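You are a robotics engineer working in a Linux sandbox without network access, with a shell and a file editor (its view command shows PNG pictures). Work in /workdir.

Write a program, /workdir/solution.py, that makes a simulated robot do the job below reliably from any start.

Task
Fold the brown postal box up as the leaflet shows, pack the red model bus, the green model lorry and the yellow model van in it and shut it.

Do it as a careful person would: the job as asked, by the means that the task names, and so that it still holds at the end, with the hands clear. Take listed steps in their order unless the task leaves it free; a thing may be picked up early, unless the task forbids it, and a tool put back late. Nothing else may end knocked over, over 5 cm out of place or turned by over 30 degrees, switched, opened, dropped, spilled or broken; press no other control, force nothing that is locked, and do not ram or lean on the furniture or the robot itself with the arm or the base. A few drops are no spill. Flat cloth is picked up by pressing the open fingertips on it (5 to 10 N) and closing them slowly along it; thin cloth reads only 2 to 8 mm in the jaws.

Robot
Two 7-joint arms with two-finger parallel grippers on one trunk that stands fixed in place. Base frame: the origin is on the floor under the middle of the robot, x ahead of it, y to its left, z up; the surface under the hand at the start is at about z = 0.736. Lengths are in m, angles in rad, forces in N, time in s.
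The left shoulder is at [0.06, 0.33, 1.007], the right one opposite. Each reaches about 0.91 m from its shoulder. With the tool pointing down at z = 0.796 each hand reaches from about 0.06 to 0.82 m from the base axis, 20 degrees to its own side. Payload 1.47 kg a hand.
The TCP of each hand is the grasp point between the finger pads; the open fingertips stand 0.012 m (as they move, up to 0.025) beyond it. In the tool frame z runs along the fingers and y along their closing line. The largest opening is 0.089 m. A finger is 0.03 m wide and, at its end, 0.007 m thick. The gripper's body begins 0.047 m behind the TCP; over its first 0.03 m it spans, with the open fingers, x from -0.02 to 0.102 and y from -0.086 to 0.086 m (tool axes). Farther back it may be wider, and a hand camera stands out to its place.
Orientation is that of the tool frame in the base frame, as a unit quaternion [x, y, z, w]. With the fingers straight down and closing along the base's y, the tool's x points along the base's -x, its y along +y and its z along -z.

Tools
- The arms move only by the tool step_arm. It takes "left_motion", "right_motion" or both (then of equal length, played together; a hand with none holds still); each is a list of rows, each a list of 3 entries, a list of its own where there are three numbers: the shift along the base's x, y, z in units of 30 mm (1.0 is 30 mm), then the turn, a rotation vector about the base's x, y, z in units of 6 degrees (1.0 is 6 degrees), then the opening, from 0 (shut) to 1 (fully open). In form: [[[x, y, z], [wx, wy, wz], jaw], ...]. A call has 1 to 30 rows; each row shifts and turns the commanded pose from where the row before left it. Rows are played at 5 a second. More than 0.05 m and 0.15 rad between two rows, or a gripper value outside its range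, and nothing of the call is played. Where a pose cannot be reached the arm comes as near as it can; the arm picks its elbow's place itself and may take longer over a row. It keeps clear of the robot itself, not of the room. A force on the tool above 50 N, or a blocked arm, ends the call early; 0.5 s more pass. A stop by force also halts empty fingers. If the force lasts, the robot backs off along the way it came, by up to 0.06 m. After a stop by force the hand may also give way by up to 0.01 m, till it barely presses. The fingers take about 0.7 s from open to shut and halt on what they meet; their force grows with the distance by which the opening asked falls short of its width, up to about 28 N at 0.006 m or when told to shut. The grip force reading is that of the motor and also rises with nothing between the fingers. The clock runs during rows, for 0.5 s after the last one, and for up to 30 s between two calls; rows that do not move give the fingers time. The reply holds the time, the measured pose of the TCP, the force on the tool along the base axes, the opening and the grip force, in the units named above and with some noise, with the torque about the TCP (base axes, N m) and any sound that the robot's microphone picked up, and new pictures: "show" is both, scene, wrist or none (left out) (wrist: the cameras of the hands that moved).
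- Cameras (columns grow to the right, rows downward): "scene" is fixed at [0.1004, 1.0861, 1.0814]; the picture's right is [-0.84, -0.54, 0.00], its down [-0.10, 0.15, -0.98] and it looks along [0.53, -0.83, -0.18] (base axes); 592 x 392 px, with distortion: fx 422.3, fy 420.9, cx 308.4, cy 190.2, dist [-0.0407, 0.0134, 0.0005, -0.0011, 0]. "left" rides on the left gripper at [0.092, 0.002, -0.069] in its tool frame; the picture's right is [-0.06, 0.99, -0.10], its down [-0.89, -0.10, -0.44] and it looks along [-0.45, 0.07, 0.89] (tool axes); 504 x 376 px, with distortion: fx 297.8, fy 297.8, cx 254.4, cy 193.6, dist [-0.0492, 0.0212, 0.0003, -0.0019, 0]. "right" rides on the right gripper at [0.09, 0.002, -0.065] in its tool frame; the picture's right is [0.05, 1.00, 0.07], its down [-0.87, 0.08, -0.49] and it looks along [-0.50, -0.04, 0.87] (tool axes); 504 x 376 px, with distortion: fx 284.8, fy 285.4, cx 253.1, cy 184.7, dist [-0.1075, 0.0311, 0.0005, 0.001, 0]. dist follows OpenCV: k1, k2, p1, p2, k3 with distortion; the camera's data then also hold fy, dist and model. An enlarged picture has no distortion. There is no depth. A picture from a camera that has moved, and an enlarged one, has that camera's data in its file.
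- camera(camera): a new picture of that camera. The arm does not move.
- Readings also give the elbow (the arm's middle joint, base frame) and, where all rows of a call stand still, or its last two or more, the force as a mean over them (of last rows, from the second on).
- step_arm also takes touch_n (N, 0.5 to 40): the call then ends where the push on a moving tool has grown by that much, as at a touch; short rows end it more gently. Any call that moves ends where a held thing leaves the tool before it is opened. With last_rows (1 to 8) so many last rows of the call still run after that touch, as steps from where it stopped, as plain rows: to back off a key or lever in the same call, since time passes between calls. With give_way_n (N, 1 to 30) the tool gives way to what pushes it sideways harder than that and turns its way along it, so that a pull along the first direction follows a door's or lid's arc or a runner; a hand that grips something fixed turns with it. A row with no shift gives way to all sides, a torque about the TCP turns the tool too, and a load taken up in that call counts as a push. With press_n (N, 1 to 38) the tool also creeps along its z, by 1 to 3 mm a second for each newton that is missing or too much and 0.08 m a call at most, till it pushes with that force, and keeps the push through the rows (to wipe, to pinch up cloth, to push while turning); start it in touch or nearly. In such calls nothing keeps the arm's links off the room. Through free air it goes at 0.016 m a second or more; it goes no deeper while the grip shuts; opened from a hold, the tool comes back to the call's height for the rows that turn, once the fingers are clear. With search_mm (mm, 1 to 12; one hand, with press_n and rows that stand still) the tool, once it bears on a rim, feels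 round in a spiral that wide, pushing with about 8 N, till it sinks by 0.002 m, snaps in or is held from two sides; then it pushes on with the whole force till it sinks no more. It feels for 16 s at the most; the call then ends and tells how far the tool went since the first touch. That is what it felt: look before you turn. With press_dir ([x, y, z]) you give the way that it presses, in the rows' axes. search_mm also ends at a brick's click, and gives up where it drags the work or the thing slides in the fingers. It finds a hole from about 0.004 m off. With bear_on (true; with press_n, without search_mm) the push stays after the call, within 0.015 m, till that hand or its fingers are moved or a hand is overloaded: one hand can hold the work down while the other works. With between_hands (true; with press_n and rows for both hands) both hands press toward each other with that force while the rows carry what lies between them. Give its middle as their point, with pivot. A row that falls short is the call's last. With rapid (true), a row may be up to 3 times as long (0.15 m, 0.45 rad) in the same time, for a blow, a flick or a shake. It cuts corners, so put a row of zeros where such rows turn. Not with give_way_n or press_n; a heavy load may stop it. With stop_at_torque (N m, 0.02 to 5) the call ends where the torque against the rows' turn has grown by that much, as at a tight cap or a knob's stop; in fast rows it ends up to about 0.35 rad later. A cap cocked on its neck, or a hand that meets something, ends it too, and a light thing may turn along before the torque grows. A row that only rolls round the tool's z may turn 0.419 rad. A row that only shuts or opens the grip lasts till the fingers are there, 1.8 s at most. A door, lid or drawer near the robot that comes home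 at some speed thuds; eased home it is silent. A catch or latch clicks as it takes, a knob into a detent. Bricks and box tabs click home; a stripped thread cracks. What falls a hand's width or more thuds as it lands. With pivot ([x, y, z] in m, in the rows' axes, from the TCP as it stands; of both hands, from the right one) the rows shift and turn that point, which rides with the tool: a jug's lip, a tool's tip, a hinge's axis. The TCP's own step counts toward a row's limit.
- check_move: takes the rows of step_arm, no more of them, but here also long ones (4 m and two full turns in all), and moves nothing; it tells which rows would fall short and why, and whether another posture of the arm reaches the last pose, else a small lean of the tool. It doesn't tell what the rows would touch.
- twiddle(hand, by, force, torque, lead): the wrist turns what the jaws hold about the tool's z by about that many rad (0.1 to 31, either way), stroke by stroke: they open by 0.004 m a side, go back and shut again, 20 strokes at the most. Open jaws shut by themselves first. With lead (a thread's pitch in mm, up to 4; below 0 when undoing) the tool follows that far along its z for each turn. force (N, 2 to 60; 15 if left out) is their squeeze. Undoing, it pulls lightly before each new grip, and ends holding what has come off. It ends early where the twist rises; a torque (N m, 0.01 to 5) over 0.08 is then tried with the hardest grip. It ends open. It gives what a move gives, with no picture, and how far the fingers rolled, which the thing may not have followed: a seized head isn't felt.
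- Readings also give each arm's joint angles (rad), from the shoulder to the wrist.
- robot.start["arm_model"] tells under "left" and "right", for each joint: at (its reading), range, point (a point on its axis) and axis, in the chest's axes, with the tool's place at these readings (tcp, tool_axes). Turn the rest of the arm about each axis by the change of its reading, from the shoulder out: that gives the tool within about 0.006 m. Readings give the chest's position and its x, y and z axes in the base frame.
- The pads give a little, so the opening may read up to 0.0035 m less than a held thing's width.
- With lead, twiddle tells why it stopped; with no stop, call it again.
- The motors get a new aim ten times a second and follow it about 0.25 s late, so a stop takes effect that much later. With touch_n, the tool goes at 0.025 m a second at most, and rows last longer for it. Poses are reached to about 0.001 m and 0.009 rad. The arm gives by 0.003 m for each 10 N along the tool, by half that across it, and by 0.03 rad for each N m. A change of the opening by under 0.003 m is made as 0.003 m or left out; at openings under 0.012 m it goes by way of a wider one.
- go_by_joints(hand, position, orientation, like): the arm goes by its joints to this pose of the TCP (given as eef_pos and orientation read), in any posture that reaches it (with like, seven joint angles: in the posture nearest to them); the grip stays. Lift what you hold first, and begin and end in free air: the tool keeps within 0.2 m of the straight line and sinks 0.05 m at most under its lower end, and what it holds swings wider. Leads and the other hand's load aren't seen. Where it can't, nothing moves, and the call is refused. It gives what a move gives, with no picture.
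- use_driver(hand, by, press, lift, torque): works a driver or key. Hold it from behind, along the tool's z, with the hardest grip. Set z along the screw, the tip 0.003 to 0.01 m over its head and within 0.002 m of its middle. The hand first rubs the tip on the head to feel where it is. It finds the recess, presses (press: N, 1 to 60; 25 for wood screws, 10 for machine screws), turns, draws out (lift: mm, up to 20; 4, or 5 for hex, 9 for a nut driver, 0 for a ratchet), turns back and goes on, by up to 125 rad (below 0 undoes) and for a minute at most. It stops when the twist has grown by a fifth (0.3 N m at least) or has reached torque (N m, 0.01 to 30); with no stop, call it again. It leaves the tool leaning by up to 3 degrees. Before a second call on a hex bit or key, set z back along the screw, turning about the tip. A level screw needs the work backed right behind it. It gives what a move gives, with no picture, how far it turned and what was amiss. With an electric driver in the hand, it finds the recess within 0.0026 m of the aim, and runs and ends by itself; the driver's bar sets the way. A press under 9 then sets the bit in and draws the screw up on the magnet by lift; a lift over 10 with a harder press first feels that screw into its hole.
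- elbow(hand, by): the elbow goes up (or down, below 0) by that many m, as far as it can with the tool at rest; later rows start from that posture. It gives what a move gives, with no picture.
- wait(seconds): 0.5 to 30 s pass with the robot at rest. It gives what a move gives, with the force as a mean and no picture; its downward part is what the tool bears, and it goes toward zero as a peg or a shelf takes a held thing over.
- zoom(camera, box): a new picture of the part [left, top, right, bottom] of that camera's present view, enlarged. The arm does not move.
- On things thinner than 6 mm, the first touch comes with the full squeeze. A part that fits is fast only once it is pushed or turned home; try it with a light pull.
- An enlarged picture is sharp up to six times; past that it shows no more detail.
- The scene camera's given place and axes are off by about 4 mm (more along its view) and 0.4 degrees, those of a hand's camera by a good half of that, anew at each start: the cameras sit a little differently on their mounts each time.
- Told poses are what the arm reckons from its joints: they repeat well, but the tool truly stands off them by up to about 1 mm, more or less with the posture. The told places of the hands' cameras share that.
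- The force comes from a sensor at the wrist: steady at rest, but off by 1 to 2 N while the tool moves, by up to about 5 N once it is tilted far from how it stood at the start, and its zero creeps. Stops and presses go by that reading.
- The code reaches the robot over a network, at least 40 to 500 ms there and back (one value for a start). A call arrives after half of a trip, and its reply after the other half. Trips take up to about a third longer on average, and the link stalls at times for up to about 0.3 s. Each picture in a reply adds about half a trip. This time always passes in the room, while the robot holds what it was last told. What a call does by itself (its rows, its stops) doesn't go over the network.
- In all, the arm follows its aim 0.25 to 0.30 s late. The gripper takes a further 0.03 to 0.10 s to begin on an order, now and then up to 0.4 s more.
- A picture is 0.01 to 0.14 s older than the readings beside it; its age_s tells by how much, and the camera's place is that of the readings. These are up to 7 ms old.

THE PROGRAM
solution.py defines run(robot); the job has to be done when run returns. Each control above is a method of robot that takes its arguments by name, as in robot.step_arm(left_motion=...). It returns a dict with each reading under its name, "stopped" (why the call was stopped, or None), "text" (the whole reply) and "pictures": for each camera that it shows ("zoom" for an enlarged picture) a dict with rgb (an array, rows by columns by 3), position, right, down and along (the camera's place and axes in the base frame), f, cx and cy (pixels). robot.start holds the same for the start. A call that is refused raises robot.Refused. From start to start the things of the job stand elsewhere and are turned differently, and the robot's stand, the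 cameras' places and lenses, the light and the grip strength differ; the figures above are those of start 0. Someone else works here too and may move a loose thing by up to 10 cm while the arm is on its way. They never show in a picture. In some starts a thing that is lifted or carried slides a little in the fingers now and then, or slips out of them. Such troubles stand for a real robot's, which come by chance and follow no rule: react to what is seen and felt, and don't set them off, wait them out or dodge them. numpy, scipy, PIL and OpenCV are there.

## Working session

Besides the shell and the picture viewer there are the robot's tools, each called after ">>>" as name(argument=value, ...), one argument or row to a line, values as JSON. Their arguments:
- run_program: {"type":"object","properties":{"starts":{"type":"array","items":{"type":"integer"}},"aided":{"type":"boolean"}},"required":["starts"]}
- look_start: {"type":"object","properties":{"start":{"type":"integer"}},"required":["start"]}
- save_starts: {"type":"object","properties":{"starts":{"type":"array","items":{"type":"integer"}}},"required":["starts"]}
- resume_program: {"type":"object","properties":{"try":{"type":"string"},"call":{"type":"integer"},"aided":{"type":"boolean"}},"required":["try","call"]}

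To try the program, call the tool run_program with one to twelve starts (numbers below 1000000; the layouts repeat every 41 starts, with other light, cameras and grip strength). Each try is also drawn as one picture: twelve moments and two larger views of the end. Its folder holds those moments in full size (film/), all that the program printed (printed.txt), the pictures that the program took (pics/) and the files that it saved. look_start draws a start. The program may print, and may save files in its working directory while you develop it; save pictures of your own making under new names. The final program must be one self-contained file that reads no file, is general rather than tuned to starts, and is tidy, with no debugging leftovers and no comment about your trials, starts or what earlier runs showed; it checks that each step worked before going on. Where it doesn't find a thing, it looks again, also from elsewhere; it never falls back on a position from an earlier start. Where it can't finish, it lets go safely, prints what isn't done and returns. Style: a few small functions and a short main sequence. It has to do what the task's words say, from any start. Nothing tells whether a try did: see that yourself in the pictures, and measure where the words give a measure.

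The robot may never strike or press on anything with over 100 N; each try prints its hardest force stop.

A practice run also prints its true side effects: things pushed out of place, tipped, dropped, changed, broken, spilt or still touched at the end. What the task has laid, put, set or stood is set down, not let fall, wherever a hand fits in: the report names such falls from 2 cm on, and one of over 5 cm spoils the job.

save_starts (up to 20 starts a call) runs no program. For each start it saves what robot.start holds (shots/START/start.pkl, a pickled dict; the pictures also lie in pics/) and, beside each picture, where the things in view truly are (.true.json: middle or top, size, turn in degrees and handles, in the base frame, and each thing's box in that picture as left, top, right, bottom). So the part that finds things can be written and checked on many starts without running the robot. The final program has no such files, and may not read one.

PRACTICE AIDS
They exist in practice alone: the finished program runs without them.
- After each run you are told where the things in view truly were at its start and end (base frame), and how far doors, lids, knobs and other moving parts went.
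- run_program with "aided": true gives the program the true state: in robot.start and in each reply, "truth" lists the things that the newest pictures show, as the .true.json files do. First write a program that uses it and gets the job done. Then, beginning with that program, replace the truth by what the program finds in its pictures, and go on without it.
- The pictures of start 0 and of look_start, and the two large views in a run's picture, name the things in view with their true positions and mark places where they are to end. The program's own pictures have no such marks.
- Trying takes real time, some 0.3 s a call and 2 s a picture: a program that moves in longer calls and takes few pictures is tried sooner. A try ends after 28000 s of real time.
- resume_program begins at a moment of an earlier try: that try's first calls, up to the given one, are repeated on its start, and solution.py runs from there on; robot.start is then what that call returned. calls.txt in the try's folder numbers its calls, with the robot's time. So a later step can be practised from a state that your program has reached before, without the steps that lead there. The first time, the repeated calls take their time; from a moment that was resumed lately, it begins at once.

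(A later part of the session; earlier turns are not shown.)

```bash
cd /workdir; cat src/e_map.py src/f_plan.py src/g_look.py src/h_fold.py
```

```text
def front_edge(steps, views):
    """The line x = a + b y, farthest from the robot, along which the views agree that the shade steps."""
    offsets, slopes, y = np.arange(130, 470, 2), np.arange(-.2, .2, .005), np.arange(-320, 480, CELL)
    x = offsets[:, None, None] + slopes[:, None] * y
    cells = (np.stack(np.broadcast_arrays(y, x), -1).reshape(-1, len(y), 2) - MAP[0, 0, ::-1]) / CELL
    support = (sample(steps, cells).sum(1) / (sample(views, cells).sum(1) + 60)).reshape(x.shape[:2])
    best = support.max(1)
    row = np.flatnonzero((best == ndimage.maximum_filter1d(best, 15)) & (best > .6 * best.max()))[-1]
    return offsets[row], slopes[support[row].argmax()]


def map_table(box, pictures):
    """Finds the table's front edge and whatever stands on it: what most views show as brown or sharp."""
    marks = steps = views = 0
    for hand in SIDE:
        own = [p for p in pictures if p.hand == hand]
        fingers = ndimage.binary_dilation(np.max([p.rgb.max(2) for p in own], 0) < 60, iterations=8)
        for p in own:
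            view = ndimage.binary_erosion(p.from_above(~fingers, box['z']) > .99, iterations=2) * 1
            shade = p.from_above(np.log(cv2.GaussianBlur(p.rgb, (0, 0), 1) + 20), box['z'])
            along, across = (abs(ndimage.gaussian_filter(shade, (.7, .7, 0), o)).max(2) for o in ((1, 0, 0), (0, 1, 0)))
            sharp = ndimage.white_tophat(np.hypot(along, across), 5)
            marks += view * ((sharp > .04) | (p.from_above(p.warmth, box['z']) > .22))
            steps += view * np.minimum(sharp / .02, 1) * (along > 2 * across)
            views += view
    blank = filled(MAP.shape, [(f[:, :2] - MAP[0, 0])[:, ::-1] / CELL for f in box.faces(pictures[0].eye)])
    beside = ~ndimage.binary_dilation(blank, iterations=3)
    edge = front_edge(steps * beside, views * beside)
    taken = (2 * marks > views) & beside & (MAP[..., 0] > edge[0] + edge[1] * MAP[..., 1] + 14)
    areas = ndimage.label(ndimage.distance_transform_edt(~taken, CELL) > 40)[0]
    free = ndimage.distance_transform_edt(areas != np.median(areas[blank > 0]), CELL) < 40
    return Table(edge, ndimage.distance_transform_edt(free, CELL) - ndimage.distance_transform_edt(~free, CELL))


# ---------------------------------------------------------------- where to work

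class Table:
    def __init__(self, edge, room):
        self.edge, self.room = edge, room

    def depth(self, xy):
        """How far points are behind the front edge."""
        return xy[..., 0] - self.edge[0] - self.edge[1] * xy[..., 1]

    def clearance(self, xy):
        return ndimage.map_coordinates(self.room, np.moveaxis((xy - MAP[0, 0]) / CELL, -1, 0), order=1, mode='nearest')


def around(*left_half):
    """Points on and in a symmetrical outline."""
    corners = np.array(both_ways(*left_half), float)
    rim = np.vstack([np.linspace(a, b, int(np.linalg.norm(b - a) / 25) + 1, endpoint=False)
                     for a, b in zip(corners, np.roll(corners, -1, 0))])
    return np.vstack([rim, (rim[::3] + rim.mean(0)) / 2])


def placed(places, points):
    """Box-frame points in the base frame, for each place [x, y, yaw]."""
    return places[..., None, :2] + turned(points, places[..., None, 2])


BLANK = around((-180, 82), (-127, 126), (-107, 137), (107, 137), (233, 125), (298, 66))
TRAY = around((-73, 88), (130, 88), (177, 125), (233, 125), (298, 66))
MIDDLE, HANDLE = (59, 0), (30, 86)

# For each stage: the card's outline, further room for the hands and their cameras, the farthest and
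# nearest places of each wrist, and the X that must be on the table.
Stage = namedtuple('Stage', 'outline room left right supported')
SIDES = Stage(BLANK, [*around((-140, 168), (140, 168)), (130, 200), (185, 195)],
              [(-90, 60), (-130, 150), (90, 90)], [(92, -78), (115, -128)], -90)
FRONT = Stage(np.vstack([TRAY, around((-180, 82), (-73, 88))]), around((-200, 30), (-180, 30)),
              [(-222, 55), (-215, -10)], [(112, -76)], -132)
WINGS = Stage(TRAY, [*around((180, 145), (230, 145), (312, 140)), (200, 200), (262, 190)],
              [(205, 107), (320, 25), HANDLE], [(205, -107), (205, -128)], -40)
BACK = Stage(TRAY, [*around((298, 30), (320, 30)), (300, 112)], [(340, 0), HANDLE], [(-70, -55)], -50)
SHUT = Stage(TRAY * .8, around((-73, 130), (73, 130)), [(-165, 0), (200, 0)], [(188, -92), (0, 42)], -60)


def overreach(hand, wrists, nearest=255):
    distance = np.linalg.norm(wrists - SHOULDER[hand], axis=-1)
    return np.maximum(distance - 705, nearest - distance).max(-1)


def turning_overreach(middles):
    return np.max([overreach(hand, middles[..., None, :] + [(-55, 135 * s), (55, 135 * s)], 280) for hand, s in SIDE.items()], 0)


def strain(table, stage, places):
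    """How badly each place suits the stage: about 1.4 for each mm that it falls short, and below 0 with some to spare."""
    faults = [6 - table.clearance(placed(places, np.vstack([stage.outline, stage.room]))).min(-1),
              overreach('left', placed(places, stage.left)), overreach('right', placed(places, stage.right)),
              -table.depth(placed(places, [(stage.supported, 0)]))[..., 0], 3 * (abs(places[..., 2]) - 26)]
    if stage is FRONT:
        # A finger can't get at the inner wall's end if that lies right on the table's edge or close to the trunk.
        faults += [9 - abs(table.depth(placed(places, [(-178, -10)]))[..., 0]), 405 - places[..., 0]]
    short = np.max(faults, 0)
    toward_tent = ((placed(places, stage.right) - SHOULDER['right']) @ turned((0, -1), 33)).max(-1)
    return np.maximum(short, 0) + .4 * np.maximum(short, -15) + .3 * (abs(places[..., 2]) + np.maximum(toward_tent, 0))


def best_place(table, stage, now):
    places = np.stack(np.meshgrid(np.arange(340, 640, 4), np.arange(-60, 300, 8), np.arange(-21, 22, 3)), -1).reshape(-1, 3)
    return places[(strain(table, stage, places) + .03 * np.linalg.norm(places[:, :2] - now[:2], axis=1)).argmin()]


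def cramp(table, card):
    """How near the card's points come to other things, over each way."""
    return (np.maximum(15 - table.clearance(card).min(-1), 0) ** 2 + .1 * np.maximum(-table.depth(card).min(-1), 0)).mean(1)


def clear_way(table, stage, now, goal):
    """Places on a curve to the goal, bent so that the tray brushes nothing."""
    bends = np.array(list(product(range(-80, 81, 16), range(-80, 81, 16), range(-12, 13, 6))))
    share = np.linspace(0, 1, 15)[:, None]
    ways = now + share * (goal - now) + np.sin(np.pi * share) * bends[:, None]
    costs = cramp(table, placed(ways, stage.outline)) + .01 * np.linalg.norm(bends * (1, 1, 3), axis=1)
    return ways[(costs + np.maximum(overreach('left', placed(ways, [HANDLE])).max(1), 0)).argmin()]


def turning_spot(table, now, goal):
    """Where to turn the blank about its middle, so that it brushes nothing on its way to the goal."""
    start, end = placed(np.array([now, goal]), [MIDDLE])[:, 0]
    spots = np.stack(np.meshgrid(np.arange(380, 700, 12), np.arange(-100, 400, 12)), -1).reshape(-1, 1, 2)
    first, turn, last = (np.clip(np.linspace(0, 3, 37) - k, 0, 1)[:, None] for k in range(3))
    xy = start + first * (spots - start) + last * (end - spots)
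    card = xy[..., None, :] + turned(BLANK - MIDDLE, now[2] + turn * (goal[2] - now[2]))
    costs = cramp(table, card) + .01 * np.linalg.norm(np.diff(xy, axis=1), axis=2).sum(1)
    costs += 100 * np.maximum(np.maximum(turning_overreach(spots) + 35, 110 - table.depth(spots)), 0)[:, 0]
    return spots[costs.argmin(), 0]


# ---------------------------------------------------------------- finding the box and making room

def place_of(box):
    return np.array([box['x'], box['y'], box['yaw']])


def parked(hand):
    return np.array([*{'left': (360, 460), 'right': (290, -170)}[hand], 1000, 180 * SIDE[hand], 0, 0, FULL_GAP])


def draw_in(arms, hand, view):
    """Brings a hand to its first view. From far out it keeps high and near the robot, clear of the furniture."""
    (x, y), high = arms.aim[hand][:2], no_lower(arms.aim[hand], 1040)
    if SIDE[hand] * (y - view[1]) > 130:
        with suppress(TooFar):
            arms.go(hand, high, shifted(high, (320 - x, 0)), shifted(high, (320 - x, view[1] - y)))
    arms.untwist(hand, view)


def survey(arms):
    """Looks all round, finds the flat blank, feels its height, calibrates the cameras on it and maps the table."""
    for y in (50, 100, 150):
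        views = [{hand: [np.array([430 + 70 * cos_sin(yaw)[0], y + 185 * s, 1015, yaw * s, 0, 0, FULL_GAP])] * 2
                  for hand, s in SIDE.items()} for yaw in (0, 90, 180, 270)]
        pictures = []
        for hand in sorted(SIDE, key=lambda hand: SIDE[hand] * arms.aim[hand][1]):
            draw_in(arms, hand, views[0][hand][0])
        for view in views:
            arms.move(view)
            pictures += arms.pictures()
        box = Box(dict.fromkeys(PANELS, 0), x=480, y=100, z=740, yaw=0)
        search_box(box, pictures, range(-180, 180, 4))
        if fit_box(box, arms.mounts, pictures, dict(x=20, y=20, z=20, yaw=5)) < .3:
            continue
        arms.hop(box.clear_height(), {'left': box.pose([0, 0, 20], 180 - box['yaw']), 'right': parked('right')})
        arms.go('left', box.pose([0, 0, 20], 180 - box['yaw']))
        require(not arms.go('left', shifted(arms.aim['left'], z=-36), step=2, touch_n=3), 'the table is not felt')
        box['z'] = arms.measured('left')[2] - 3
        arms.go('left', shifted(arms.aim['left'], z=100), parked('left'))
        if fit_box(box, arms.mounts, pictures, dict(x=20, y=20, yaw=5), mount_play=True) > .8:
            return box, map_table(box, pictures)
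    raise Failed('the flat box is not found')


def look(arms, box, angles={}):
    """Measures the box from above, and searches for it if it was moved."""
    for aside in (0, 60, -60):
        x, y = np.clip(box.point([40, 0, 0])[:2], (420, -30), (520, 150)) + (aside / 2, aside)
        view = {hand: np.array([x, y + 120 * s, box['z'] + 240, 270 * s, 0, 0, FULL_GAP]) for hand, s in SIDE.items()}
        arms.hop(box.clear_height(), view)
        arms.mind_elbow('left')
        pictures = arms.pictures()
        for search in (False, True):
            guess = Box(box, **angles)
            if search:
                search_box(guess, pictures, box['yaw'] + np.arange(-72, 73, 4))
            if measure(guess, arms.mounts, pictures, angles) > .7:
                return box.update(guess)
    raise Failed('the box is not found')


def approach(arms, box, goals):
    """Takes the hands over the box and, if it is still in its place, down to their goals."""
    arms.hop(box.clear_height(), goals)
    guess = Box(box)
    agreed = fit_box(guess, arms.mounts, arms.pictures(), dict(x=2, y=2, yaw=.7))
    require(agreed > .3 and abs(place_of(guess) - place_of(box)).max() < 10, 'the box has been moved')
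    arms.move({hand: [goal] for hand, goal in goals.items()})


def slide_blank(arms, box, to, turn):
    """Presses shut fingers on the flat blank and takes its middle toward a point; two hands can also turn it."""
    middle = box.point([*MIDDLE, 0])[:2]
    sides = SIDE
    if turning_overreach(np.array([middle, to])).max() > 0:
        sides, turn = {min(SIDE, key=lambda hand: overreach(hand, np.array([middle, to]))): 0}, 0
    ways = {hand: [] for hand in sides}
    for hand, share in product(sides, np.linspace(0, 1.15, 7)):  # The card lags behind the fingers.
        xy = middle + share * (to - middle) + turned((0, 100 * sides[hand]), (share - .575) * 1.2 * turn)
        ways[hand].append(np.array([*xy, box['z'] + 4 - 10 * give(hand, xy), 270 * SIDE[hand], 0, 6 * sides[hand], 0]))
    approach(arms, box, {hand: shifted(ways[hand][0], z=16) if hand in ways else parked(hand) for hand in SIDE})
    arms.move({hand: [way[0]] * 2 for hand, way in ways.items()}, step=7)
    ways = {hand: [shifted(pose, z=(arms.force(hand)[2] - 10) * give(hand, pose[:2])) for pose in ways[hand]] for hand in ways}
    arms.move({hand: [way[0], *way, way[-1], shifted(way[-1], z=20)] for hand, way in ways.items()}, step=7)


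def place_blank(arms, box, table):
    """Slides the flat blank to where both hands reach it and nothing is in their way."""
    goal = best_place(table, SIDES, place_of(box))
    spot = turning_spot(table, place_of(box), goal)
    for _ in range(18):
        if strain(table, SIDES, place_of(box)) < strain(table, SIDES, goal) + 7:
            break
        turn = goal[2] - box['yaw']
        if abs(turn) < 12:
            attempt(slide_blank, arms, box, placed(goal, [MIDDLE])[0], turn)
        else:
            arrived = np.linalg.norm(box.point([*MIDDLE, 0])[:2] - spot) < 40
            attempt(slide_blank, arms, box, spot, np.clip(turn, -48, 48) * arrived)
        look(arms, box)
    require(strain(table, SIDES, place_of(box)) < 40, 'the blank does not slide to where it can be folded')


def on_handle(frame, tilt, lean=0):
    """The grip on the left side wall of a tray that is rocked back by that much."""
    x, z = turned((HANDLE[0] - 71.5, 34), tilt)
    return frame.pose([71.5 + x, HANDLE[1], z], 180, (lean, 0))


def take_by_side(arms, box, way):
    start, end = with_gap(way[0], 36), with_gap(way[-1], 36)
    approach(arms, box, {'left': start, 'right': parked('right')})
    arms.go('left', way[0], way[0], *way, way[-1], end, end, step=10)


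def drag_tray(arms, box, places):
    take_by_side(arms, box, [on_handle(Frame(x=x, y=y, z=box['z'], yaw=yaw), box['floor']) for x, y, yaw in places])
    box['x'], box['y'], box['yaw'] = places[-1]


def place_tray(arms, box, table, stage):
    """Takes the tray by a side wall to a place that suits the stage."""
    goal = best_place(table, stage, place_of(box))
    for _ in range(4):
        if strain(table, stage, place_of(box)) < max(strain(table, stage, goal) + 7, 1):
            return
        attempt(drag_tray, arms, box, clear_way(table, stage, place_of(box), goal))
        look(arms, box)


def make_room(arms, box, table, stage):
    if box['left side'] < 70:
        place_blank(arms, box, table)
    elif box['lid'] < 20:
        place_tray(arms, box, table, stage)


# ---------------------------------------------------------------- folding

class Crease:
    """Poses for a hand that closes across a panel's crease, at the given place along it."""

    def __init__(self, box, panel, along):
        hinge = np.array(PANELS[panel][1], float)
        self.box, self.panel, self.out = box, panel, np.sign(hinge)
        self.point = np.where(hinge, hinge, along)
        self.hand, self.yaw = 'right' if hinge[1] < 0 else 'left', 180 * self.out[1] or 270

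    def at(self, out, z, lean=6, gap=44):
        """The outer fingertip stands that far outside the crease, and the hand leans outward."""
        return self.box.pose([*(self.point + self.out * out), z], self.yaw, self.out * lean, gap, self.out)

    def holder(self):
        """The other hand's way to where it holds the card down. On the raised lid, that rocks the box back."""
        box, (x, y) = self.box, self.out
        raised = box['back wall'] and PANELS[self.panel][0] == 'lid'
        if x and not raised:
            return [box.pose([33, -20, 18], -215, (16.4, -11.5), 40) if x < 0 else box.pose([-30, -5, 18], -15, (-8, -10))]
        along, s, tilt = .95 * self.point[0] - 75 * x, -y or -1, raised * (box['back wall'] + box['floor'])
        return [box.pose([38 + (along - 38) * cos, 34 * s, 18 + (along - 38) * sin], 270 * s, (0, 16 * s), 60)
                for cos, sin in map(cos_sin, [*np.arange(tilt, 5, -5), 0])]


def set_about(arms, crease, start):
    """Brings the working hand to its start while the other pins the card, braced against its push."""
    box, hand, way = crease.box, OTHER[crease.hand], crease.holder()
    above, touch = shifted(start, z=2 * (way[0] - way[-1])[2]), shifted(way[-1], z=-11)
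    approach(arms, box, {crease.hand: above, hand: way[0]})
    pinned = shifted(touch, (SHOULDER[hand] - touch[:2]) / 90, -26 * give(hand, touch[:2]))
    arms.go(hand, *way[1:], touch, pinned, step=5)
    if len(way) > 1:
        arms.go(crease.hand, start)
    for _ in range(2):
        arms.press(hand, 28, .6 * (arms.force(hand)[:2] + turned(4 * crease.out, box['yaw'])))


def prise_up(arms, crease, length):
    """Presses a fingertip against the flat panel's edge and lifts it far enough that it stays ajar."""
    hand, depth = crease.hand, 9
    arms.aim_here(hand)
    arms.go(hand, *(crease.at(length + out, z) for out, z in ((7, 1), (2, 1), (2, -1), (2, -1), (-depth, -1))), step=4)
    for _ in range(2):
        missing = 12 - arms.force(hand) @ [*turned(crease.out, crease.box['yaw']), -.4]
        if missing > 1.5:
            depth += min(missing, 4)
            arms.go(hand, crease.at(length - depth, -1), step=3)
    arms.go(hand, *(crease.at((length - depth) * c + s, 1 + (length - 4) * s - c) for c, s in map(cos_sin, range(5, 56, 5))), step=7)
    arms.go(hand, crease.at(length + 4, .7 * length, 12), crease.at(length + 4, 2, 12), step=10)


def overfold(arms, crease, length, angle):
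    """Pushes a panel of that length round its crease to the angle, holds it there and lets it spring back."""
    def arc(turn):
        # An end panel hangs on panels that aren't held, so the hand leans inward to keep those down.
        middle = 16 if crease.out[1] else -10
        lean, below = np.interp(turn, [30, 60, 95, 150], [12, middle, middle, 28]), np.interp(turn, [100, 140], [19, 10])
        (c, s), (down_c, down_s) = cos_sin(turn), cos_sin(max(turn, 90 - lean))
        return crease.at(length * c - below * down_c + 1.5 * s, 2 + length * s - below * down_s - c, lean, np.interp(turn, [60, 130], [44, 24]))

    now = crease.box[crease.panel]
    set_about(arms, crease, crease.at(length * cos_sin(now)[0] + 9, 15))
    if now < 14:
        prise_up(arms, crease, length)
    require(arms.go(crease.hand, *map(arc, np.linspace(max(now - 10, 28), angle, 20)), step=7, touch_n=35), f'the {crease.panel} jams')
    arms.wait(5)
    arms.go(crease.hand, arc(125), crease.at(0, length - 10, 15, 30), crease.at(30, length - 5, 6, 60), step=10)


def fold_side(arms, box, hand):
    overfold(arms, Crease(box, f'{hand} side', 0), 50.5, 158)


def fold_ears(arms, box, hand):
    """Sweeps each ear inward by its lower tip, so that its side stays upright, and pinches it against that side."""
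    def finger(end, x, y, gap, lean=0, pad=-1):
        return box.pose([end * x, s * y, 8.5], s * 180, (0, s * lean), gap, (0, s * pad))

    s = SIDE[hand]
    sweep = ((134, 100, 0, 10), (132, 78, 0, 10), (121, 56, 0, 10), (103, 45, 62), (84, 44, 62), (70, 47, 62), (57, 54, 62))
    set_about(arms, Crease(box, f'{hand} side', 0), shifted(finger(-1, 120, 138, 0, 10), z=65))
    for end in (-1, 1):
        arms.hop(box['z'] + 75, {hand: finger(end, 120, 138, 0, 10)})
        arms.aim_here(hand)
        arms.go(hand, finger(end, 120, 138, 0, 10))
        arms.go(hand, *(finger(end, *pose) for pose in sweep), *[finger(end, 46, 88, 17, pad=1)] * 2, step=9)
        arms.go(hand, finger(end, 90, 112, 88, pad=1), step=12)


def fold_inner_wall(arms, box):
    overfold(arms, Crease(box, 'inner wall', -10), 47.5, 155)


def carry_up(arms, crease, length, lean):
    """Grips the upright panel that stands that far from the crease, and takes it round a quarter turn."""
    def carried(turn):
        (c, s), (lean_c, lean_s) = cos_sin(turn), cos_sin(lean * turn / 90)
        return crease.at(length * c - 23 * lean_s, 1.5 + 23 * lean_c + (length - .5) * s, -lean * turn / 90, 0)

    set_about(arms, crease, crease.at(length + 30, 22, 6, 60))
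    arms.go('left', carried(0), carried(0), step=8)
    require(arms.grips('left'), f'there is no grip to raise the {crease.panel} by')
    arms.go('left', *map(carried, np.linspace(5, 89, 16)), step=20)


def raise_front_wall(arms, box):
    crease = Crease(box, 'front wall', 10)
    carry_up(arms, crease, 57, 18)
    arms.go('left', crease.at(10, 80, -10, 50), crease.at(50, 70, 10, 80), step=12)


def lock_inner_wall(arms, box):
    """Rolls the inner wall down over the ears and pinches it home while the other hand presses from above."""
    crease, top = Crease(box, 'front wall', 38), box.pose([-66, -55, 58], -180, (0, -20))
    set_about(arms, crease, crease.at(53, 36, 20, 80))
    arms.clicks = 0
    roll = ((32, 38, 22, 80), (16, 47, 30, 80), (3.5, 51, 38, 80), (3, 51, 38, 48), (2.5, 48, 12, 44), (2.5, 37, 2, 42), (2.5, 27, 2, 36))
    arms.go('left', *(crease.at(*pose) for pose in roll), step=7)
    arms.go('left', crease.at(2, 21, 2, 24), *[crease.at(1.5, 16, 0, 12)] * 2, step=4)
    for _ in range(3):
        arms.hop(box['z'] + 85, {'right': top})
        arms.go('right', top, step=6)
        arms.press('right', 12, rows=6)
        arms.go('left', *[crease.at(-3.5, 13, 0, 0)] * 2, step=4)
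        arms.press('right', 35, rows=10)
        arms.go('left', *[crease.at(18, 16, 0, 50)] * 4, step=8)
        if arms.clicks >= 2:
            return
    raise Failed('the tabs do not click home')


def lift_flap(arms, box):
    overfold(arms, Crease(box, 'flap', 0), 42.3, 140)


def raise_back_wall(arms, box):
    crease = Crease(box, 'back wall', 0)
    carry_up(arms, crease, 184.2, 5)
    arms.wait(4)
    arms.go('left', crease.at(50, 205, 0, 60), crease.at(60, 240, 0, 60), step=12)


def fold_wing(arms, box, hand):
    overfold(arms, Crease(box, f'{hand} wing', 205), 42.5, 168)


def fold_flap(arms, box):
    overfold(arms, Crease(box, 'flap', 25), 42.3, 118)


def lower_tray(arms, box):
    """Rocks the box forward from its lid onto its floor."""
    take_by_side(arms, box, [on_handle(box, tilt, -tilt - 11) for tilt in np.linspace(box['floor'], 0, 12)])
```

```bash
cd /workdir; cat src/i_pack.py src/j_shut.py src/z_main.py; cat tmp/ed.py; cat dev/hook.py
```

```text
# ---------------------------------------------------------------- packing

def redness(rgb):
    red, green, blue = np.moveaxis(rgb, -1, 0)
    return (red - green - np.maximum(green - blue, 0)) / (3 * red + 60) - .08


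def greenness(rgb):
    red, green, blue = np.moveaxis(rgb, -1, 0)
    return (green - np.maximum(1.22 * red + 2, 1.03 * blue + 1)) / (green / 2 + 10) - .1


def yellowness(rgb):
    return (rgb[..., :2].min(-1) - rgb[..., 2]) / (rgb.max(-1) + 20) - .38


def paleness(rgb):
    """Above 0 where the colour is pale and even."""
    slope = np.max([ndimage.gaussian_gradient_magnitude(np.log(rgb[..., i] + 20), .7) for i in (0, 2)], 0)
    return np.where((rgb.min(-1) > .55 * rgb.max(-1)) & (rgb.max(-1) > 50), .12 - 3 * slope, -1)


# For each model: what marks out its colour, its length, and its Y in the box.
MODELS = {'bus': (redness, 73, 42), 'lorry': (greenness, 66, 0), 'van': (yellowness, 58, -42)}


def roofs(mark, length, slack=14):
    """Middle and direction of the marked patches that have a roof's shape, the likeliest first."""
    patches = []
    for level in (-.06, -.03, 0, .03, .06, .09):
        mask = cv2.morphologyEx((mark > level).astype(np.uint8), cv2.MORPH_OPEN, np.ones((3, 3)))
        for contour in cv2.findContours(mask, cv2.RETR_LIST, cv2.CHAIN_APPROX_SIMPLE)[0]:
            middle, (a, b), yaw = cv2.minAreaRect(contour)
            fits = abs(max(a, b) - length) < slack and 14 < min(a, b) < 32 + slack / 3
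            if fits and np.percentile(mark[filled(mark.shape, [contour]) > 0], 90) > -.01:
                likeness = -cv2.contourArea(contour, True) / (a * b) - abs(min(a, b) - 22) / 60 - abs(max(a, b) - length) / 150
                patches.append((likeness, middle, yaw + 90 * (b > a)))
    return [(np.array(middle), yaw) for likeness, middle, yaw in sorted(patches, reverse=True) if likeness > .64 - slack / 100]


def lorries(rgb, bodies):
    """Middle and direction of each pale body together with a green cab at its end."""
    square, found = np.stack(np.meshgrid(range(-10, 11), range(-10, 11)), -1), []
    for (middle, yaw), end in product(bodies, (1, -1)):
        tint = np.median(sample(rgb, middle + .6 * square), (0, 1))
        cab = greenness(sample(rgb, middle + turned((34 * end, 0), yaw) + square)) > -.1
        # A tinted patch may be a stripe of the wooden board, so it needs a clearer cab.
        if cab.mean() > np.interp(tint.min() / tint.max(), [.62, .75], [.5, .1]):
            found.append((middle + turned((11 * end, 0), yaw), yaw))
    return found


def see_model(picture, mount, name, z, slack=14):
    """The place of a model that stands at the height z, or None. Its length may look off by slack."""
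    corner = picture.eye[:2] - 230
    grid = corner + np.stack(np.meshgrid(range(460), range(460)), -1)
    no_finger = picture.rgb.max(2) >= 45
    no_finger[:int(.45 * len(no_finger))] = True
    rgb, clear = (picture.from_above(image, z + 22, grid, mount) for image in (picture.rgb, no_finger))
    # A patch that the picture's rim or a black finger cuts off merges with what is unseen.
    hidden = ndimage.binary_opening(clear < .5, iterations=8, border_value=1) | (rgb.max(2) == 0)
    unseen = ~ndimage.binary_erosion(ndimage.binary_fill_holes(~hidden), iterations=4)
    colour, length, _ = MODELS[name]
    found = lorries(rgb, roofs(np.where(unseen, 1, paleness(rgb)), 43)) if name == 'lorry' else []
    for middle, yaw in found or roofs(np.where(unseen, 1, colour(rgb)), length, slack):
        return Frame(zip('xy', corner + middle), z=z, yaw=yaw)


def find_models(arms, box, names, spots, earlier):
    """Looks down from one spot after another until all these models are seen. Returns those that were."""
    places, glimpses = {}, {}
    for x, y in spots:
        # Far to the right there is only known to be room where a model has been seen.
        x, y = np.clip(x, 340, 620), max(y, min([-150] + [place['y'] for place in [*earlier, *places.values()]]))
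        view = np.array([x, y, box['z'] + 200, -180, max((300 - x) / 5, -20), 0, FULL_GAP])
        arms.hop(box.clear_height(), {'left': parked('left'), 'right': view})
        picture, = arms.pictures(['right'])
        for name, (seen, slack) in product(names, ((places, 14), (glimpses, 55))):
            if place := see_model(picture, arms.mounts['right'], name, box['z'] + 9, slack):
                seen.setdefault(name, place)
        if len(places) == len(names):
            break
    require(places or glimpses, f'the {" and the ".join(names)} cannot be found')
    return glimpses | places


def elbow_room(places, name):
    """How far the fingers are from the other models' middle lines when they take this one."""
    fingers = places[name].point(list(product((-16, 0, 16), (-26, 26), [0])))
    lines = [places[other].point([(x, 0, 0) for x in range(-25, 26, 5)]) for other in places if other != name]
    return min([np.linalg.norm(fingers[:, None] - line, axis=2).min() for line in lines] + [40])


def over_model(box, place):
    """The pose above a model, that way round in which the hand's camera has most room."""
    def room(yaw):
        camera = place.point([0, 0, 0])[:2] + turned((-95, 0), yaw)
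        return min(np.linalg.norm(camera - box.point([170, 0, 0])[:2]) - 150, camera[1] + 400, camera[0] - 230)

    yaw = max(place['yaw'] % -180 + np.array([0, -180]), key=lambda yaw: room(yaw) - 1000 * (yaw < -310))
    return place.pose([0, 0, 100], yaw - place['yaw'], gap=36)


def stroke(arms, box, place, z, end):
    """Runs the fingertips along a model's line at the height z, to that far past its middle."""
    above, along = with_gap(over_model(box, place), 12), turned((1, 0), (place['yaw'] + 90) % 180 - 90)
    arms.hop(box.clear_height(), {'right': shifted(above, -58 * along)})
    arms.go('right', *(shifted(above, x * along, z - 100) for x in (-58, end)), step=5, touch_n=4)


def tip_over(arms, box, place):
    """Lays a model flat that has come to stand on end."""
    stroke(arms, box, place, 48, 55)


def push_clear(arms, box, place):
    """Pushes a model out from beside a neighbour."""
    stroke(arms, box, place, 12, -10)


def lies_in(box, place):
    return (abs(turned((place_of(place) - place_of(box))[:2], -box['yaw'])) < (65, 82)).all()


def look_closely(arms, box, name, place):
    """Measures a model again from just above, and more steeply if glare hides its colour."""
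    above = over_model(box, place)
    arms.hop(box.clear_height(), {'right': above})
    for view in (above, shifted(above, turned((25, 0), above[3]), 60)):
        arms.go('right', view)
        arms.mind_elbow('right')
        if near := see_model(arms.pictures(['right'])[0], arms.mounts['right'], name, place['z']):
            return near
    return place


def distance(a, b):
    return np.hypot(a['x'] - b['x'], a['y'] - b['y'])


def close_in(arms, box, name, place):
    """Brings the fingertips to just above a model, and follows it if it is not where it was seen."""
    for _ in range(3):
        near = look_closely(arms, box, name, place)
        if distance(near, place) > 20:
            near = look_closely(arms, box, name, near)
        above = near.pose([0, 0, 32], 180 * round((arms.aim['right'][3] - near['yaw']) / 180), gap=46)
        arms.go('right', shifted(above, z=30), above, step=20)
        place = see_model(arms.pictures(['right'])[0], arms.mounts['right'], name, near['z'], 24) or near
        if distance(near, place) < 16:
            return


def pick(arms, box, name, place):
    close_in(arms, box, name, place)
    above = with_gap(arms.aim['right'], 36)
    arms.go('right', above, shifted(above, z=-44), step=3, touch_n=4)
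    if 16 < arms.aim['right'][2] - box['z'] < 34:
        # A finger has met a neighbour: the tips spread to shove it aside, and close in to pass it.
        arms.go('right', *(with_gap(shifted(arms.aim['right'], z=2), gap) for gap in (36, 54, 54, 31)), step=3)
        arms.go('right', with_gap(shifted(above, z=-44), 31), step=3, touch_n=4)
    grip = shifted(arms.aim['right'], z=4)
    arms.go('right', grip)
    require(grip[2] < box['z'] + 27, f'something is in the way beside the {name}')
    arms.go('right', *[with_gap(grip, 14)] * 2, shifted(with_gap(grip, 14), z=60), step=10)


def set_down(arms, box, name):
    """Carries the model in over the side wall and lowers it until the floor takes it."""
    def berth(z, y=MODELS[name][2]):
        return box.pose([2, y, z], -180, gap=14)

    for way in ([berth(74, -170)], [berth(74), berth(40)]):
        require(arms.grips('right'), f'the {name} is not in the grip')
        arms.go('right', *way, step=20)
    arms.go('right', berth(1), step=3, touch_n=3)
    held, down = arms.grips('right'), with_gap(arms.aim['right'], 37)
    arms.go('right', down, down, shifted(down, z=60), step=10)
    require(held, f'the {name} has slipped out')
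    require(down[2] < box['z'] + 24, f'the {name} does not reach the floor')


def pack(arms, box, table):
    """Packs the models: first one that has slipped into the box, else the least tried with most room around it."""
    def urgency(name):
        return lies_in(box, places[name]), elbow_room(places, name) - 30 * tries[name]

    left, tries, earlier = list(MODELS), dict.fromkeys(MODELS, 0), []
    spots = [(table.edge[0] + depth, y) for depth, y in ((150, -150), (250, -300), (70, -300), (270, -70), (70, -70))]
    for _ in range(14):
        place_tray(arms, box, table, SHUT)
        places = find_models(arms, box, left, spots + [(box['x'] - 15, box['y'] + y) for y in (0, -150)], earlier)
        earlier += places.values()
        name = max(places, key=urgency)
        if tries[name]:
            crowded = tries[name] % 2 and elbow_room(places, name) < 15
            attempt(push_clear if crowded else tip_over, arms, box, places[name])
        tries[name] += 1
        packed = attempt(pick, arms, box, name, places[name]) and attempt(set_down, arms, box, name)
        if packed or lies_in(box, places[name]) and tries[name] > 3:
            left.remove(name)
        else:
            spots.append(spots.pop(0))
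        look(arms, box, {'back wall': 35})
        if not left:
            return
    raise Failed(f'the {" and the ".join(left)} cannot be packed')


# ---------------------------------------------------------------- shutting

def on_lid(box, angle, reach, lean=0, gap=84):
    """The outer fingertip lies on the lid, that far from its crease, with the back wall upright."""
    c, s = cos_sin(angle)
    return Crease(box, 'back wall', 0).at(1.5 * c - reach * s, 52.6 + reach * c + 1.5 * s, lean, gap)


def on_flap(box, angle, flap, depth):
    """As on_lid, while the other fingertip holds the flap at its angle, that far down its face."""
    c, s = cos_sin(flap)
    along, down = 49 + depth * c + 1.5 * s, 1.5 + depth * s - 1.5 * c
    return on_lid(box, angle, 84, 90 - angle - np.degrees(np.arctan2(down, along)), np.hypot(along, down))


def swing_lid_over(arms, box):
    """Pushes the lid up and forward from behind while the other hand holds the front wall down."""
    def behind(turn, out=1.5):
        c, s = cos_sin(turn)
        return Crease(box, 'back wall', 0).at(184.2 * c + out, 184.2 * s - np.interp(turn, [55, 90], [11, 24]), 0, 84)

    def holder(x, y, z):
        return box.pose([x, y, z], -180, (-5, -27))

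    now = box['back wall'] + .72 * box['lid']
    approach(arms, box, {'left': behind(now, 22), 'right': holder(-68, -62, 72)})
    arms.go('right', holder(-68, -62, 56), step=5)
    arms.press('right', 15)
    arms.go('left', *map(behind, np.linspace(now, 90, 12)), *(on_lid(box, angle, 108) for angle in (8, 16, 24, 30)), step=18)
    arms.pressing.clear()
    arms.go('right', holder(-68, -68, 64), holder(-68, -110, 70), step=8)
    arms.aim_here('right')
    arms.go('right', holder(-60, -170, 95))
    arms.untwist('right', box.pose([-55, -185, 100], -180, (0, -15)), tucked=True)
    arms.go('left', on_lid(box, 40, 106), on_lid(box, 48, 102), step=8)


def shut(arms, box):
    """Brings the lid over, tucks the flap in and presses the lid down while the other hand backs the box."""
    def backer(x, y, z, lean=20):
        return box.pose([x, y, z], -180, (lean, -lean))

    swing_lid_over(arms, box)
    box.update(zip('xy', box.point([-5, 0, 0])))  # Once it is let go, the push on the lid slides the box.
    arms.go('left', on_lid(box, 55, 90, 12), on_lid(box, 58, 84, 24, 80), step=8)
    arms.go('right', backer(115, -140, 80, 10), backer(114, 0, 48))
    arms.go('right', backer(86.5, 0, 38), step=8)
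    tuck = ((58, 45, 28), (58, 65, 28), (58, 85, 28), (60, 108, 28), (68, 108, 28), (76, 107, 27), (80, 100, 20))
    home = [on_lid(box, 84, 84, 0, 60), on_lid(box, 87, 85, 10, 60), on_lid(box, 92, 90, 10, 60)]
    if arms.go('left', *(on_flap(box, *pose) for pose in tuck), *home, step=5, touch_n=20):
        arms.wait(5)
    arms.go('left', shifted(with_gap(arms.aim['left'], 70), z=35), step=5)
    arms.go('right', backer(114, 0, 48), backer(135, -140, 80, 10), step=15)


# ---------------------------------------------------------------- the job

ANY = -180


def work(arms, box, table, stage, *steps):
    """Does each step until its creases are seen far enough round, and keeps the box where there is room for it.

    A step is a function, the (usual, least) angles of its creases, and perhaps the hand that does it.
    """
    settled = np.inf
    for step, creases, *hand in steps:
        for tries_left in (3, 2, 1, 0):
            if all(box[panel] > least for panel, (_, least) in creases.items()):
                break
            require(tries_left, f'the {next(iter(creases))} does not stay folded')
            if abs(place_of(box) - settled).max() > 10:
                make_room(arms, box, table, stage)
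                settled = place_of(box)
            attempt(step, arms, box, *hand)
            look(arms, box, {panel: usual for panel, (usual, _) in creases.items()})


def left_and_right(step, creases):
    return [(step, {panel.format(hand): angles for panel, angles in creases.items()}, hand) for hand in SIDE]


def fold_box(arms, box, table):
    work(arms, box, table, SIDES,
         *left_and_right(fold_side, {'{} side': (85, 78), '{} front ear': (-20, ANY), '{} back ear': (-20, ANY)}),
         *left_and_right(fold_ears, {'{} front ear': (85, 70), '{} back ear': (85, 65)}))
    work(arms, box, table, FRONT,
         (fold_inner_wall, {'inner wall': (85, 60), 'front wall': (0, ANY)}),
         (raise_front_wall, {'front wall': (41, 25), 'inner wall': (65, ANY)}),
         (lock_inner_wall, {'front wall': (90, 78), 'wall top': (87, ANY), 'inner wall': (93, ANY)}))
    box.update({panel: 90 for panel in PANELS if re.search('side|front|top|inner', panel)})
    work(arms, box, table, BACK,
         (lift_flap, {'flap': (75, 55)}),
         (raise_back_wall, {'back wall': (35, 22), 'flap': (30, ANY)}))
    work(arms, box, table, WINGS,
         *left_and_right(fold_wing, {'{} wing': (95, 74), 'floor': (-35, ANY)}),
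         (fold_flap, {'flap': (55, 45), 'floor': (-35, ANY)}),
         (lower_tray, {'floor': (0, -10), 'back wall': (35, ANY)}))
    box.update({'floor': 0, 'back wall': box['back wall'] + box['floor']})


def run(robot):
    arms, to_do = Arms(robot), 'folding, packing and shutting the box'
    try:
        box, table = survey(arms)
        fold_box(arms, box, table)
        to_do = 'packing and shutting the box'
        pack(arms, box, table)
        to_do = 'shutting the box'
        work(arms, box, table, SHUT, (shut, {'lid': (93, 85), 'back wall': (88, 80), 'flap': (87, ANY)}))
    except (Failed, robot.Refused) as trouble:
        print(f'Not done: {to_do}, because {trouble}.')
        arms.withdraw()
def sub(p,a,b):
    p=f'/workdir/src/{p}.py' if '/' not in p else p
    s=open(p).read(); assert s.count(a)==1,(p,a,s.count(a)); open(p,'w').write(s.replace(a,b))
def cut(p,a,b,new):
    p=f'/workdir/src/{p}.py' if '/' not in p else p
    s=open(p).read(); i=s.index(a); j=s.index(b,i) if b else len(s); open(p,'w').write(s[:i]+new+s[j:])

# ===== development hook: logs truth, optionally repairs vision by it
PB = 'brown postal box'
SH={'floor':'FLR','left side':'LS','right side':'RS','left front ear':'LFE','right front ear':'RFE','left back ear':'LBE','right back ear':'RBE','front wall':'FW','wall top':'WT','inner wall':'IW','back wall':'BW','lid':'LID','flap':'FL','left wing':'LW','right wing':'RW'}
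TN={'flap':'lid flap','left wing':'left lid wing','right wing':'right lid wing'}
def things_of(rec):
    T = {}
    for r in rec[-2:] if rec[-1][0] == 'camera' else rec[-1:]:
        T.update({t['name']: t for t in r[2].get('truth', [])})
    return T
def truebox(T):
    M={'':(0,0),' back wall':(71.5,0),' front wall':(-71.5,0),' left side':(0,86.5),' right side':(0,-86.5)}
    out = {k: T[PB+' '+TN.get(k,k)]['now'] for k in SH if PB+' '+TN.get(k,k) in T}
    a=np.array([M[k] for k in M if PB+k in T]); b=np.array([T[PB+k].get('pivot',T[PB+k]['centre'])[:2] for k in M if PB+k in T])*1000
    tipped = PB in T and PB+' back wall' in T and T[PB].get('tilt', 0) > 15
    if tipped: a = a * [np.cos(np.radians(out['back wall'])), 1] + [71.5 * (1 - np.cos(np.radians(out['back wall']))), 0]
    out['floor'] = -out['back wall'] if tipped else 0
    if len(a) > 1:
        A=a-a.mean(0);B=b-b.mean(0); th=np.degrees(np.arctan2((A[:,0]*B[:,1]-A[:,1]*B[:,0]).sum(),(A*B).sum()))
        c=b.mean(0)-turned(a.mean(0),th); out.update(x=c[0],y=c[1],yaw=th)
    if PB in T: out['z']=T[PB]['centre'][2]*1000-1.5
    return out
def versus(box, tag, keys=()):
    t = truebox(things_of(TAPE.rec)); o = tag
    if 'x' in t:
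        e = [*turned([box['x']-t['x'], box['y']-t['y']], -t['yaw']), (box['yaw']-t['yaw']+180)%360-180]
        o += f" at {t['x']:.0f},{t['y']:.0f},{t['yaw']:.0f} e {e[0]:.1f},{e[1]:.1f},{e[2]:.1f}"
    else: e = [0, 0, 0]; o += f" seen {box['x']:.0f},{box['y']:.0f},{box['yaw']:.0f}"
    o += ''.join(f" {SH[k]} {box[k]:.0f}/{t.get(k, np.nan):.0f}" for k in SH if abs(box[k]-t.get(k,box[k])) > 7 or (k in keys and 'ear' not in k))
    if REPAIR and max(map(abs, e)) > 3: box.update({k: t[k] for k in ('x','y','yaw')}); o += ' REPAIRED'
    print(o); return t
Q = []
_ci = Crease.__init__
def _ci2(self, box, panel, *a): _ci(self, box, panel, *a); self.panel = panel
Crease.__init__ = _ci2
def wrap(name, after=None, before=None):
    f = globals()[name]
    def g(*a, **k):
        if before: before(*a, **k)
        r = f(*a, **k)
        if after: after(r, *a, **k)
        return r
    globals()[name] = g
def mark(kind):
    def m(arms, box, *p, **k): Q.clear(); TAPE.marks.append([kind, dict(box), p, dict(arms.mounts), len(TAPE.rec)])
    return m
wrap('fit_box', lambda r, *a, **k: Q.append(r))
wrap('approach', lambda r, arms, box, *a: Q[-1] < .6 and versus(box, f'  glance {Q[-1]:.2f}'), lambda arms, box, g: mark('glance')(arms, box))
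_look = look
def look(arms, box, *p, **k):
    mark('look')(arms, box, *p); r = None
    try: r = _look(arms, box, *p, **k)
    except Failed as e:
        print('LOOK FAILED', e)
        if not REPAIR: raise
        box.update({k: v for k, v in truebox(things_of(TAPE.rec)).items() if k != 'z'})
    versus(box, f'look {max(Q+[0]):.2f}x{len(Q)}', p[0] if p else ()); return r
def _sv(r, arms):
    t = truebox({t['name']: t for c in TAPE.rec for t in c[2].get('truth', [])})
    print(f"survey {Q[-1]:.2f} dz {r[0]['z']-t.get('z',np.nan):.1f} edge {r[1].edge[0]} at", place_of(r[0]).round()); TAPE.table = (r[1].edge, r[1].room)
wrap('survey', _sv)
wrap('best_place', lambda r, table, stage, now: print('goal', r.round(), 'strain', strain(table, stage, now).round(), strain(table, stage, r).round()))
wrap('slide_blank', None, lambda arms, box, to, turn: print('  slide', (to - box.point([59,0,0])[:2]).round(), round(turn)))
wrap('prise_up', lambda r, *a: (lambda v: v < 16 and print('  ajar', v))(truebox(things_of(TAPE.rec)).get(a[1].panel, 99)))

wrap('set_down', lambda r, arms, box, n: print('  set', n, [(box_local(box, t), t['tilt']) for k, t in things_of(TAPE.rec).items() if k.endswith(n)]))
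def box_local(box, t): c = np.array(t['centre']) * 1000 - box.point([0, 0, 0]); return np.round([*turned(c[:2], -box['yaw']), c[2], (t['yaw'] - box['yaw'] + 90) % 180 - 90]).tolist()
import pickle, traceback, builtins
class Tape:
    def __init__(s, robot, resume=None):
        s.robot = robot; s.Refused = robot.Refused; s.rec = []; s.old = []; s.start = robot.start; s.marks = []; s.table = None
        if resume:
            s.start, rec = pickle.load(open(f'/workdir/runs/{resume[0]}/tape.pkl', 'rb')); s.old = rec[:resume[1]]
    @property
    def live(s): return len(s.rec) >= len(s.old)
    def __getattr__(s, name):
        def call(**kw):
            if len(s.rec) < len(s.old):
                n, k, r = s.old[len(s.rec)]
                assert n == name, (len(s.rec), n, name)
                for m in ('left_motion', 'right_motion'):
                    if m in k or m in kw:
                        a = np.array([[*x[0], *x[1], x[2]] for x in k[m]]); c = np.array([[*x[0], *x[1], x[2]] for x in kw[m]])
                        assert abs(a[:, :6].sum(0) - c[:, :6].sum(0)).max() < .03, ('tape differs at call', len(s.rec) + 1)
            else:
                r = getattr(s.robot, name)(**kw)
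            r['where'] = '>'.join(f.name for f in traceback.extract_stack() if f.name in WHERE)
            s.rec.append((name, kw, r))
            for l in r['text'].split('\n'):
                if name != 'camera' and not l.startswith(('clock','left_','right_','chest','left joints','right joints')) and 'changed by as' not in l and 'left the tool' not in l and 'stops so far' not in l: print('   !', r['where'], l[:260])
            return r
        return call
WHERE = {k for k, v in list(globals().items()) if callable(v)} - {'run', 'g', 'call'}
_run = run
def run(robot):
    global TAPE
    TAPE = t = Tape(robot, RESUME)
    try:
        _run(t)
    except Failed as e:
        t.old = []; print('FAILED', e, t.rec[-1][2]['where'])
    except Exception:
        t.old = []; print(traceback.format_exc()[-1200:])
    print('end', [c[2]['clock'] for c in t.rec if 'clock' in c[2]][-1], {SH.get(k, k): round(v) for k, v in truebox(things_of(t.rec)).items()})
    pickle.dump((t.start, t.rec), open('tape.pkl', 'wb')); pickle.dump((t.marks, t.table), open('marks.pkl', 'wb'))
def print(*a):
    if TAPE.live:
        with open('log.txt','a') as f: f.write(f'[{len(TAPE.rec)}] '+' '.join(str(x) for x in a)+'\n')
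```

```bash
cd /workdir; awk 'length>120 {print FILENAME":"FNR": "$0}' src/*.py
```

```text
src/b_arms.py:84:             runs.append(np.linspace(a, b, int(np.ceil(max(1, shift / step, turn / 7.5, gap / min(20, 2 * step)))) + 1)[1:])
src/b_arms.py:130:         starts, ends = ({hand: no_lower(pose, z) for hand, pose in poses.items()} for poses in (self.aim, {**self.aim, **goals}))
src/b_arms.py:134:             self.move({hand: [starts[hand], np.where(np.arange(7) == 3, close[hand], apart[hand]), ends[hand]] for hand in goals})
src/c_box.py:13:         'inner wall': ('wall top', (-129.5, 0), both_ways((-129.5, 83.5), (-177, 80.5), (-177, 65), (-180, 63), (-180, 31), (-177, 29))),
src/d_see.py:16:     return cv2.remap(image.astype(np.float32), pixels[..., 0], pixels[..., 1], cv2.INTER_LINEAR, borderValue=[outside] * 3)
src/d_see.py:34:         seen = ((points - self.eye) @ self.axes.T - mount[:3]) @ Rotation.from_rotvec(mount[3:], degrees=True).as_matrix()
src/d_see.py:119:         return sum((silhouette(guess, p, mounts[p.hand]) * p.card).sum() for p in pictures) - 4 * abs(angle - angles[panel])
src/f_plan.py:51:     return np.max([overreach(hand, middles[..., None, :] + [(-55, 135 * s), (55, 135 * s)], 280) for hand, s in SIDE.items()], 0)
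src/f_plan.py:55:     """How badly each place suits the stage: about 1.4 for each mm that it falls short, and below 0 with some to spare."""
src/f_plan.py:68:     places = np.stack(np.meshgrid(np.arange(340, 640, 4), np.arange(-60, 300, 8), np.arange(-21, 22, 3)), -1).reshape(-1, 3)
src/f_plan.py:74:     return (np.maximum(15 - table.clearance(card).min(-1), 0) ** 2 + .1 * np.maximum(-table.depth(card).min(-1), 0)).mean(1)
src/g_look.py:83:     ways = {hand: [shifted(pose, z=(arms.force(hand)[2] - 10) * give(hand, pose[:2])) for pose in ways[hand]] for hand in ways}
src/h_fold.py:21:             return [box.pose([33, -20, 18], -215, (16.4, -11.5), 40) if x < 0 else box.pose([-30, -5, 18], -15, (-8, -10))]
src/h_fold.py:50:     arms.go(hand, *(crease.at((length - depth) * c + s, 1 + (length - 4) * s - c) for c, s in map(cos_sin, range(5, 56, 5))), step=7)
src/h_fold.py:59:         lean, below = np.interp(turn, [30, 60, 95, 150], [12, middle, middle, 28]), np.interp(turn, [100, 140], [19, 10])
src/h_fold.py:61:         return crease.at(length * c - below * down_c + 1.5 * s, 2 + length * s - below * down_s - c, lean, np.interp(turn, [60, 130], [44, 24]))
src/h_fold.py:67:     require(arms.go(crease.hand, *map(arc, np.linspace(max(now - 10, 28), angle, 20)), step=7, touch_n=35), f'the {crease.panel} jams')
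src/h_fold.py:82:     sweep = ((134, 100, 0, 10), (132, 78, 0, 10), (121, 56, 0, 10), (103, 45, 62), (84, 44, 62), (70, 47, 62), (57, 54, 62))
src/h_fold.py:119:     roll = ((32, 38, 22, 80), (16, 47, 30, 80), (3.5, 51, 38, 80), (3, 51, 38, 48), (2.5, 48, 12, 44), (2.5, 37, 2, 42), (2.5, 27, 2, 36))
src/i_pack.py:36:                 likeness = -cv2.contourArea(contour, True) / (a * b) - abs(min(a, b) - 22) / 60 - abs(max(a, b) - length) / 150
src/i_pack.py:38:     return [(np.array(middle), yaw) for likeness, middle, yaw in sorted(patches, reverse=True) if likeness > .64 - slack / 100]
src/j_shut.py:29:     arms.go('left', *map(behind, np.linspace(now, 90, 12)), *(on_lid(box, angle, 108) for angle in (8, 16, 24, 30)), step=18)
```

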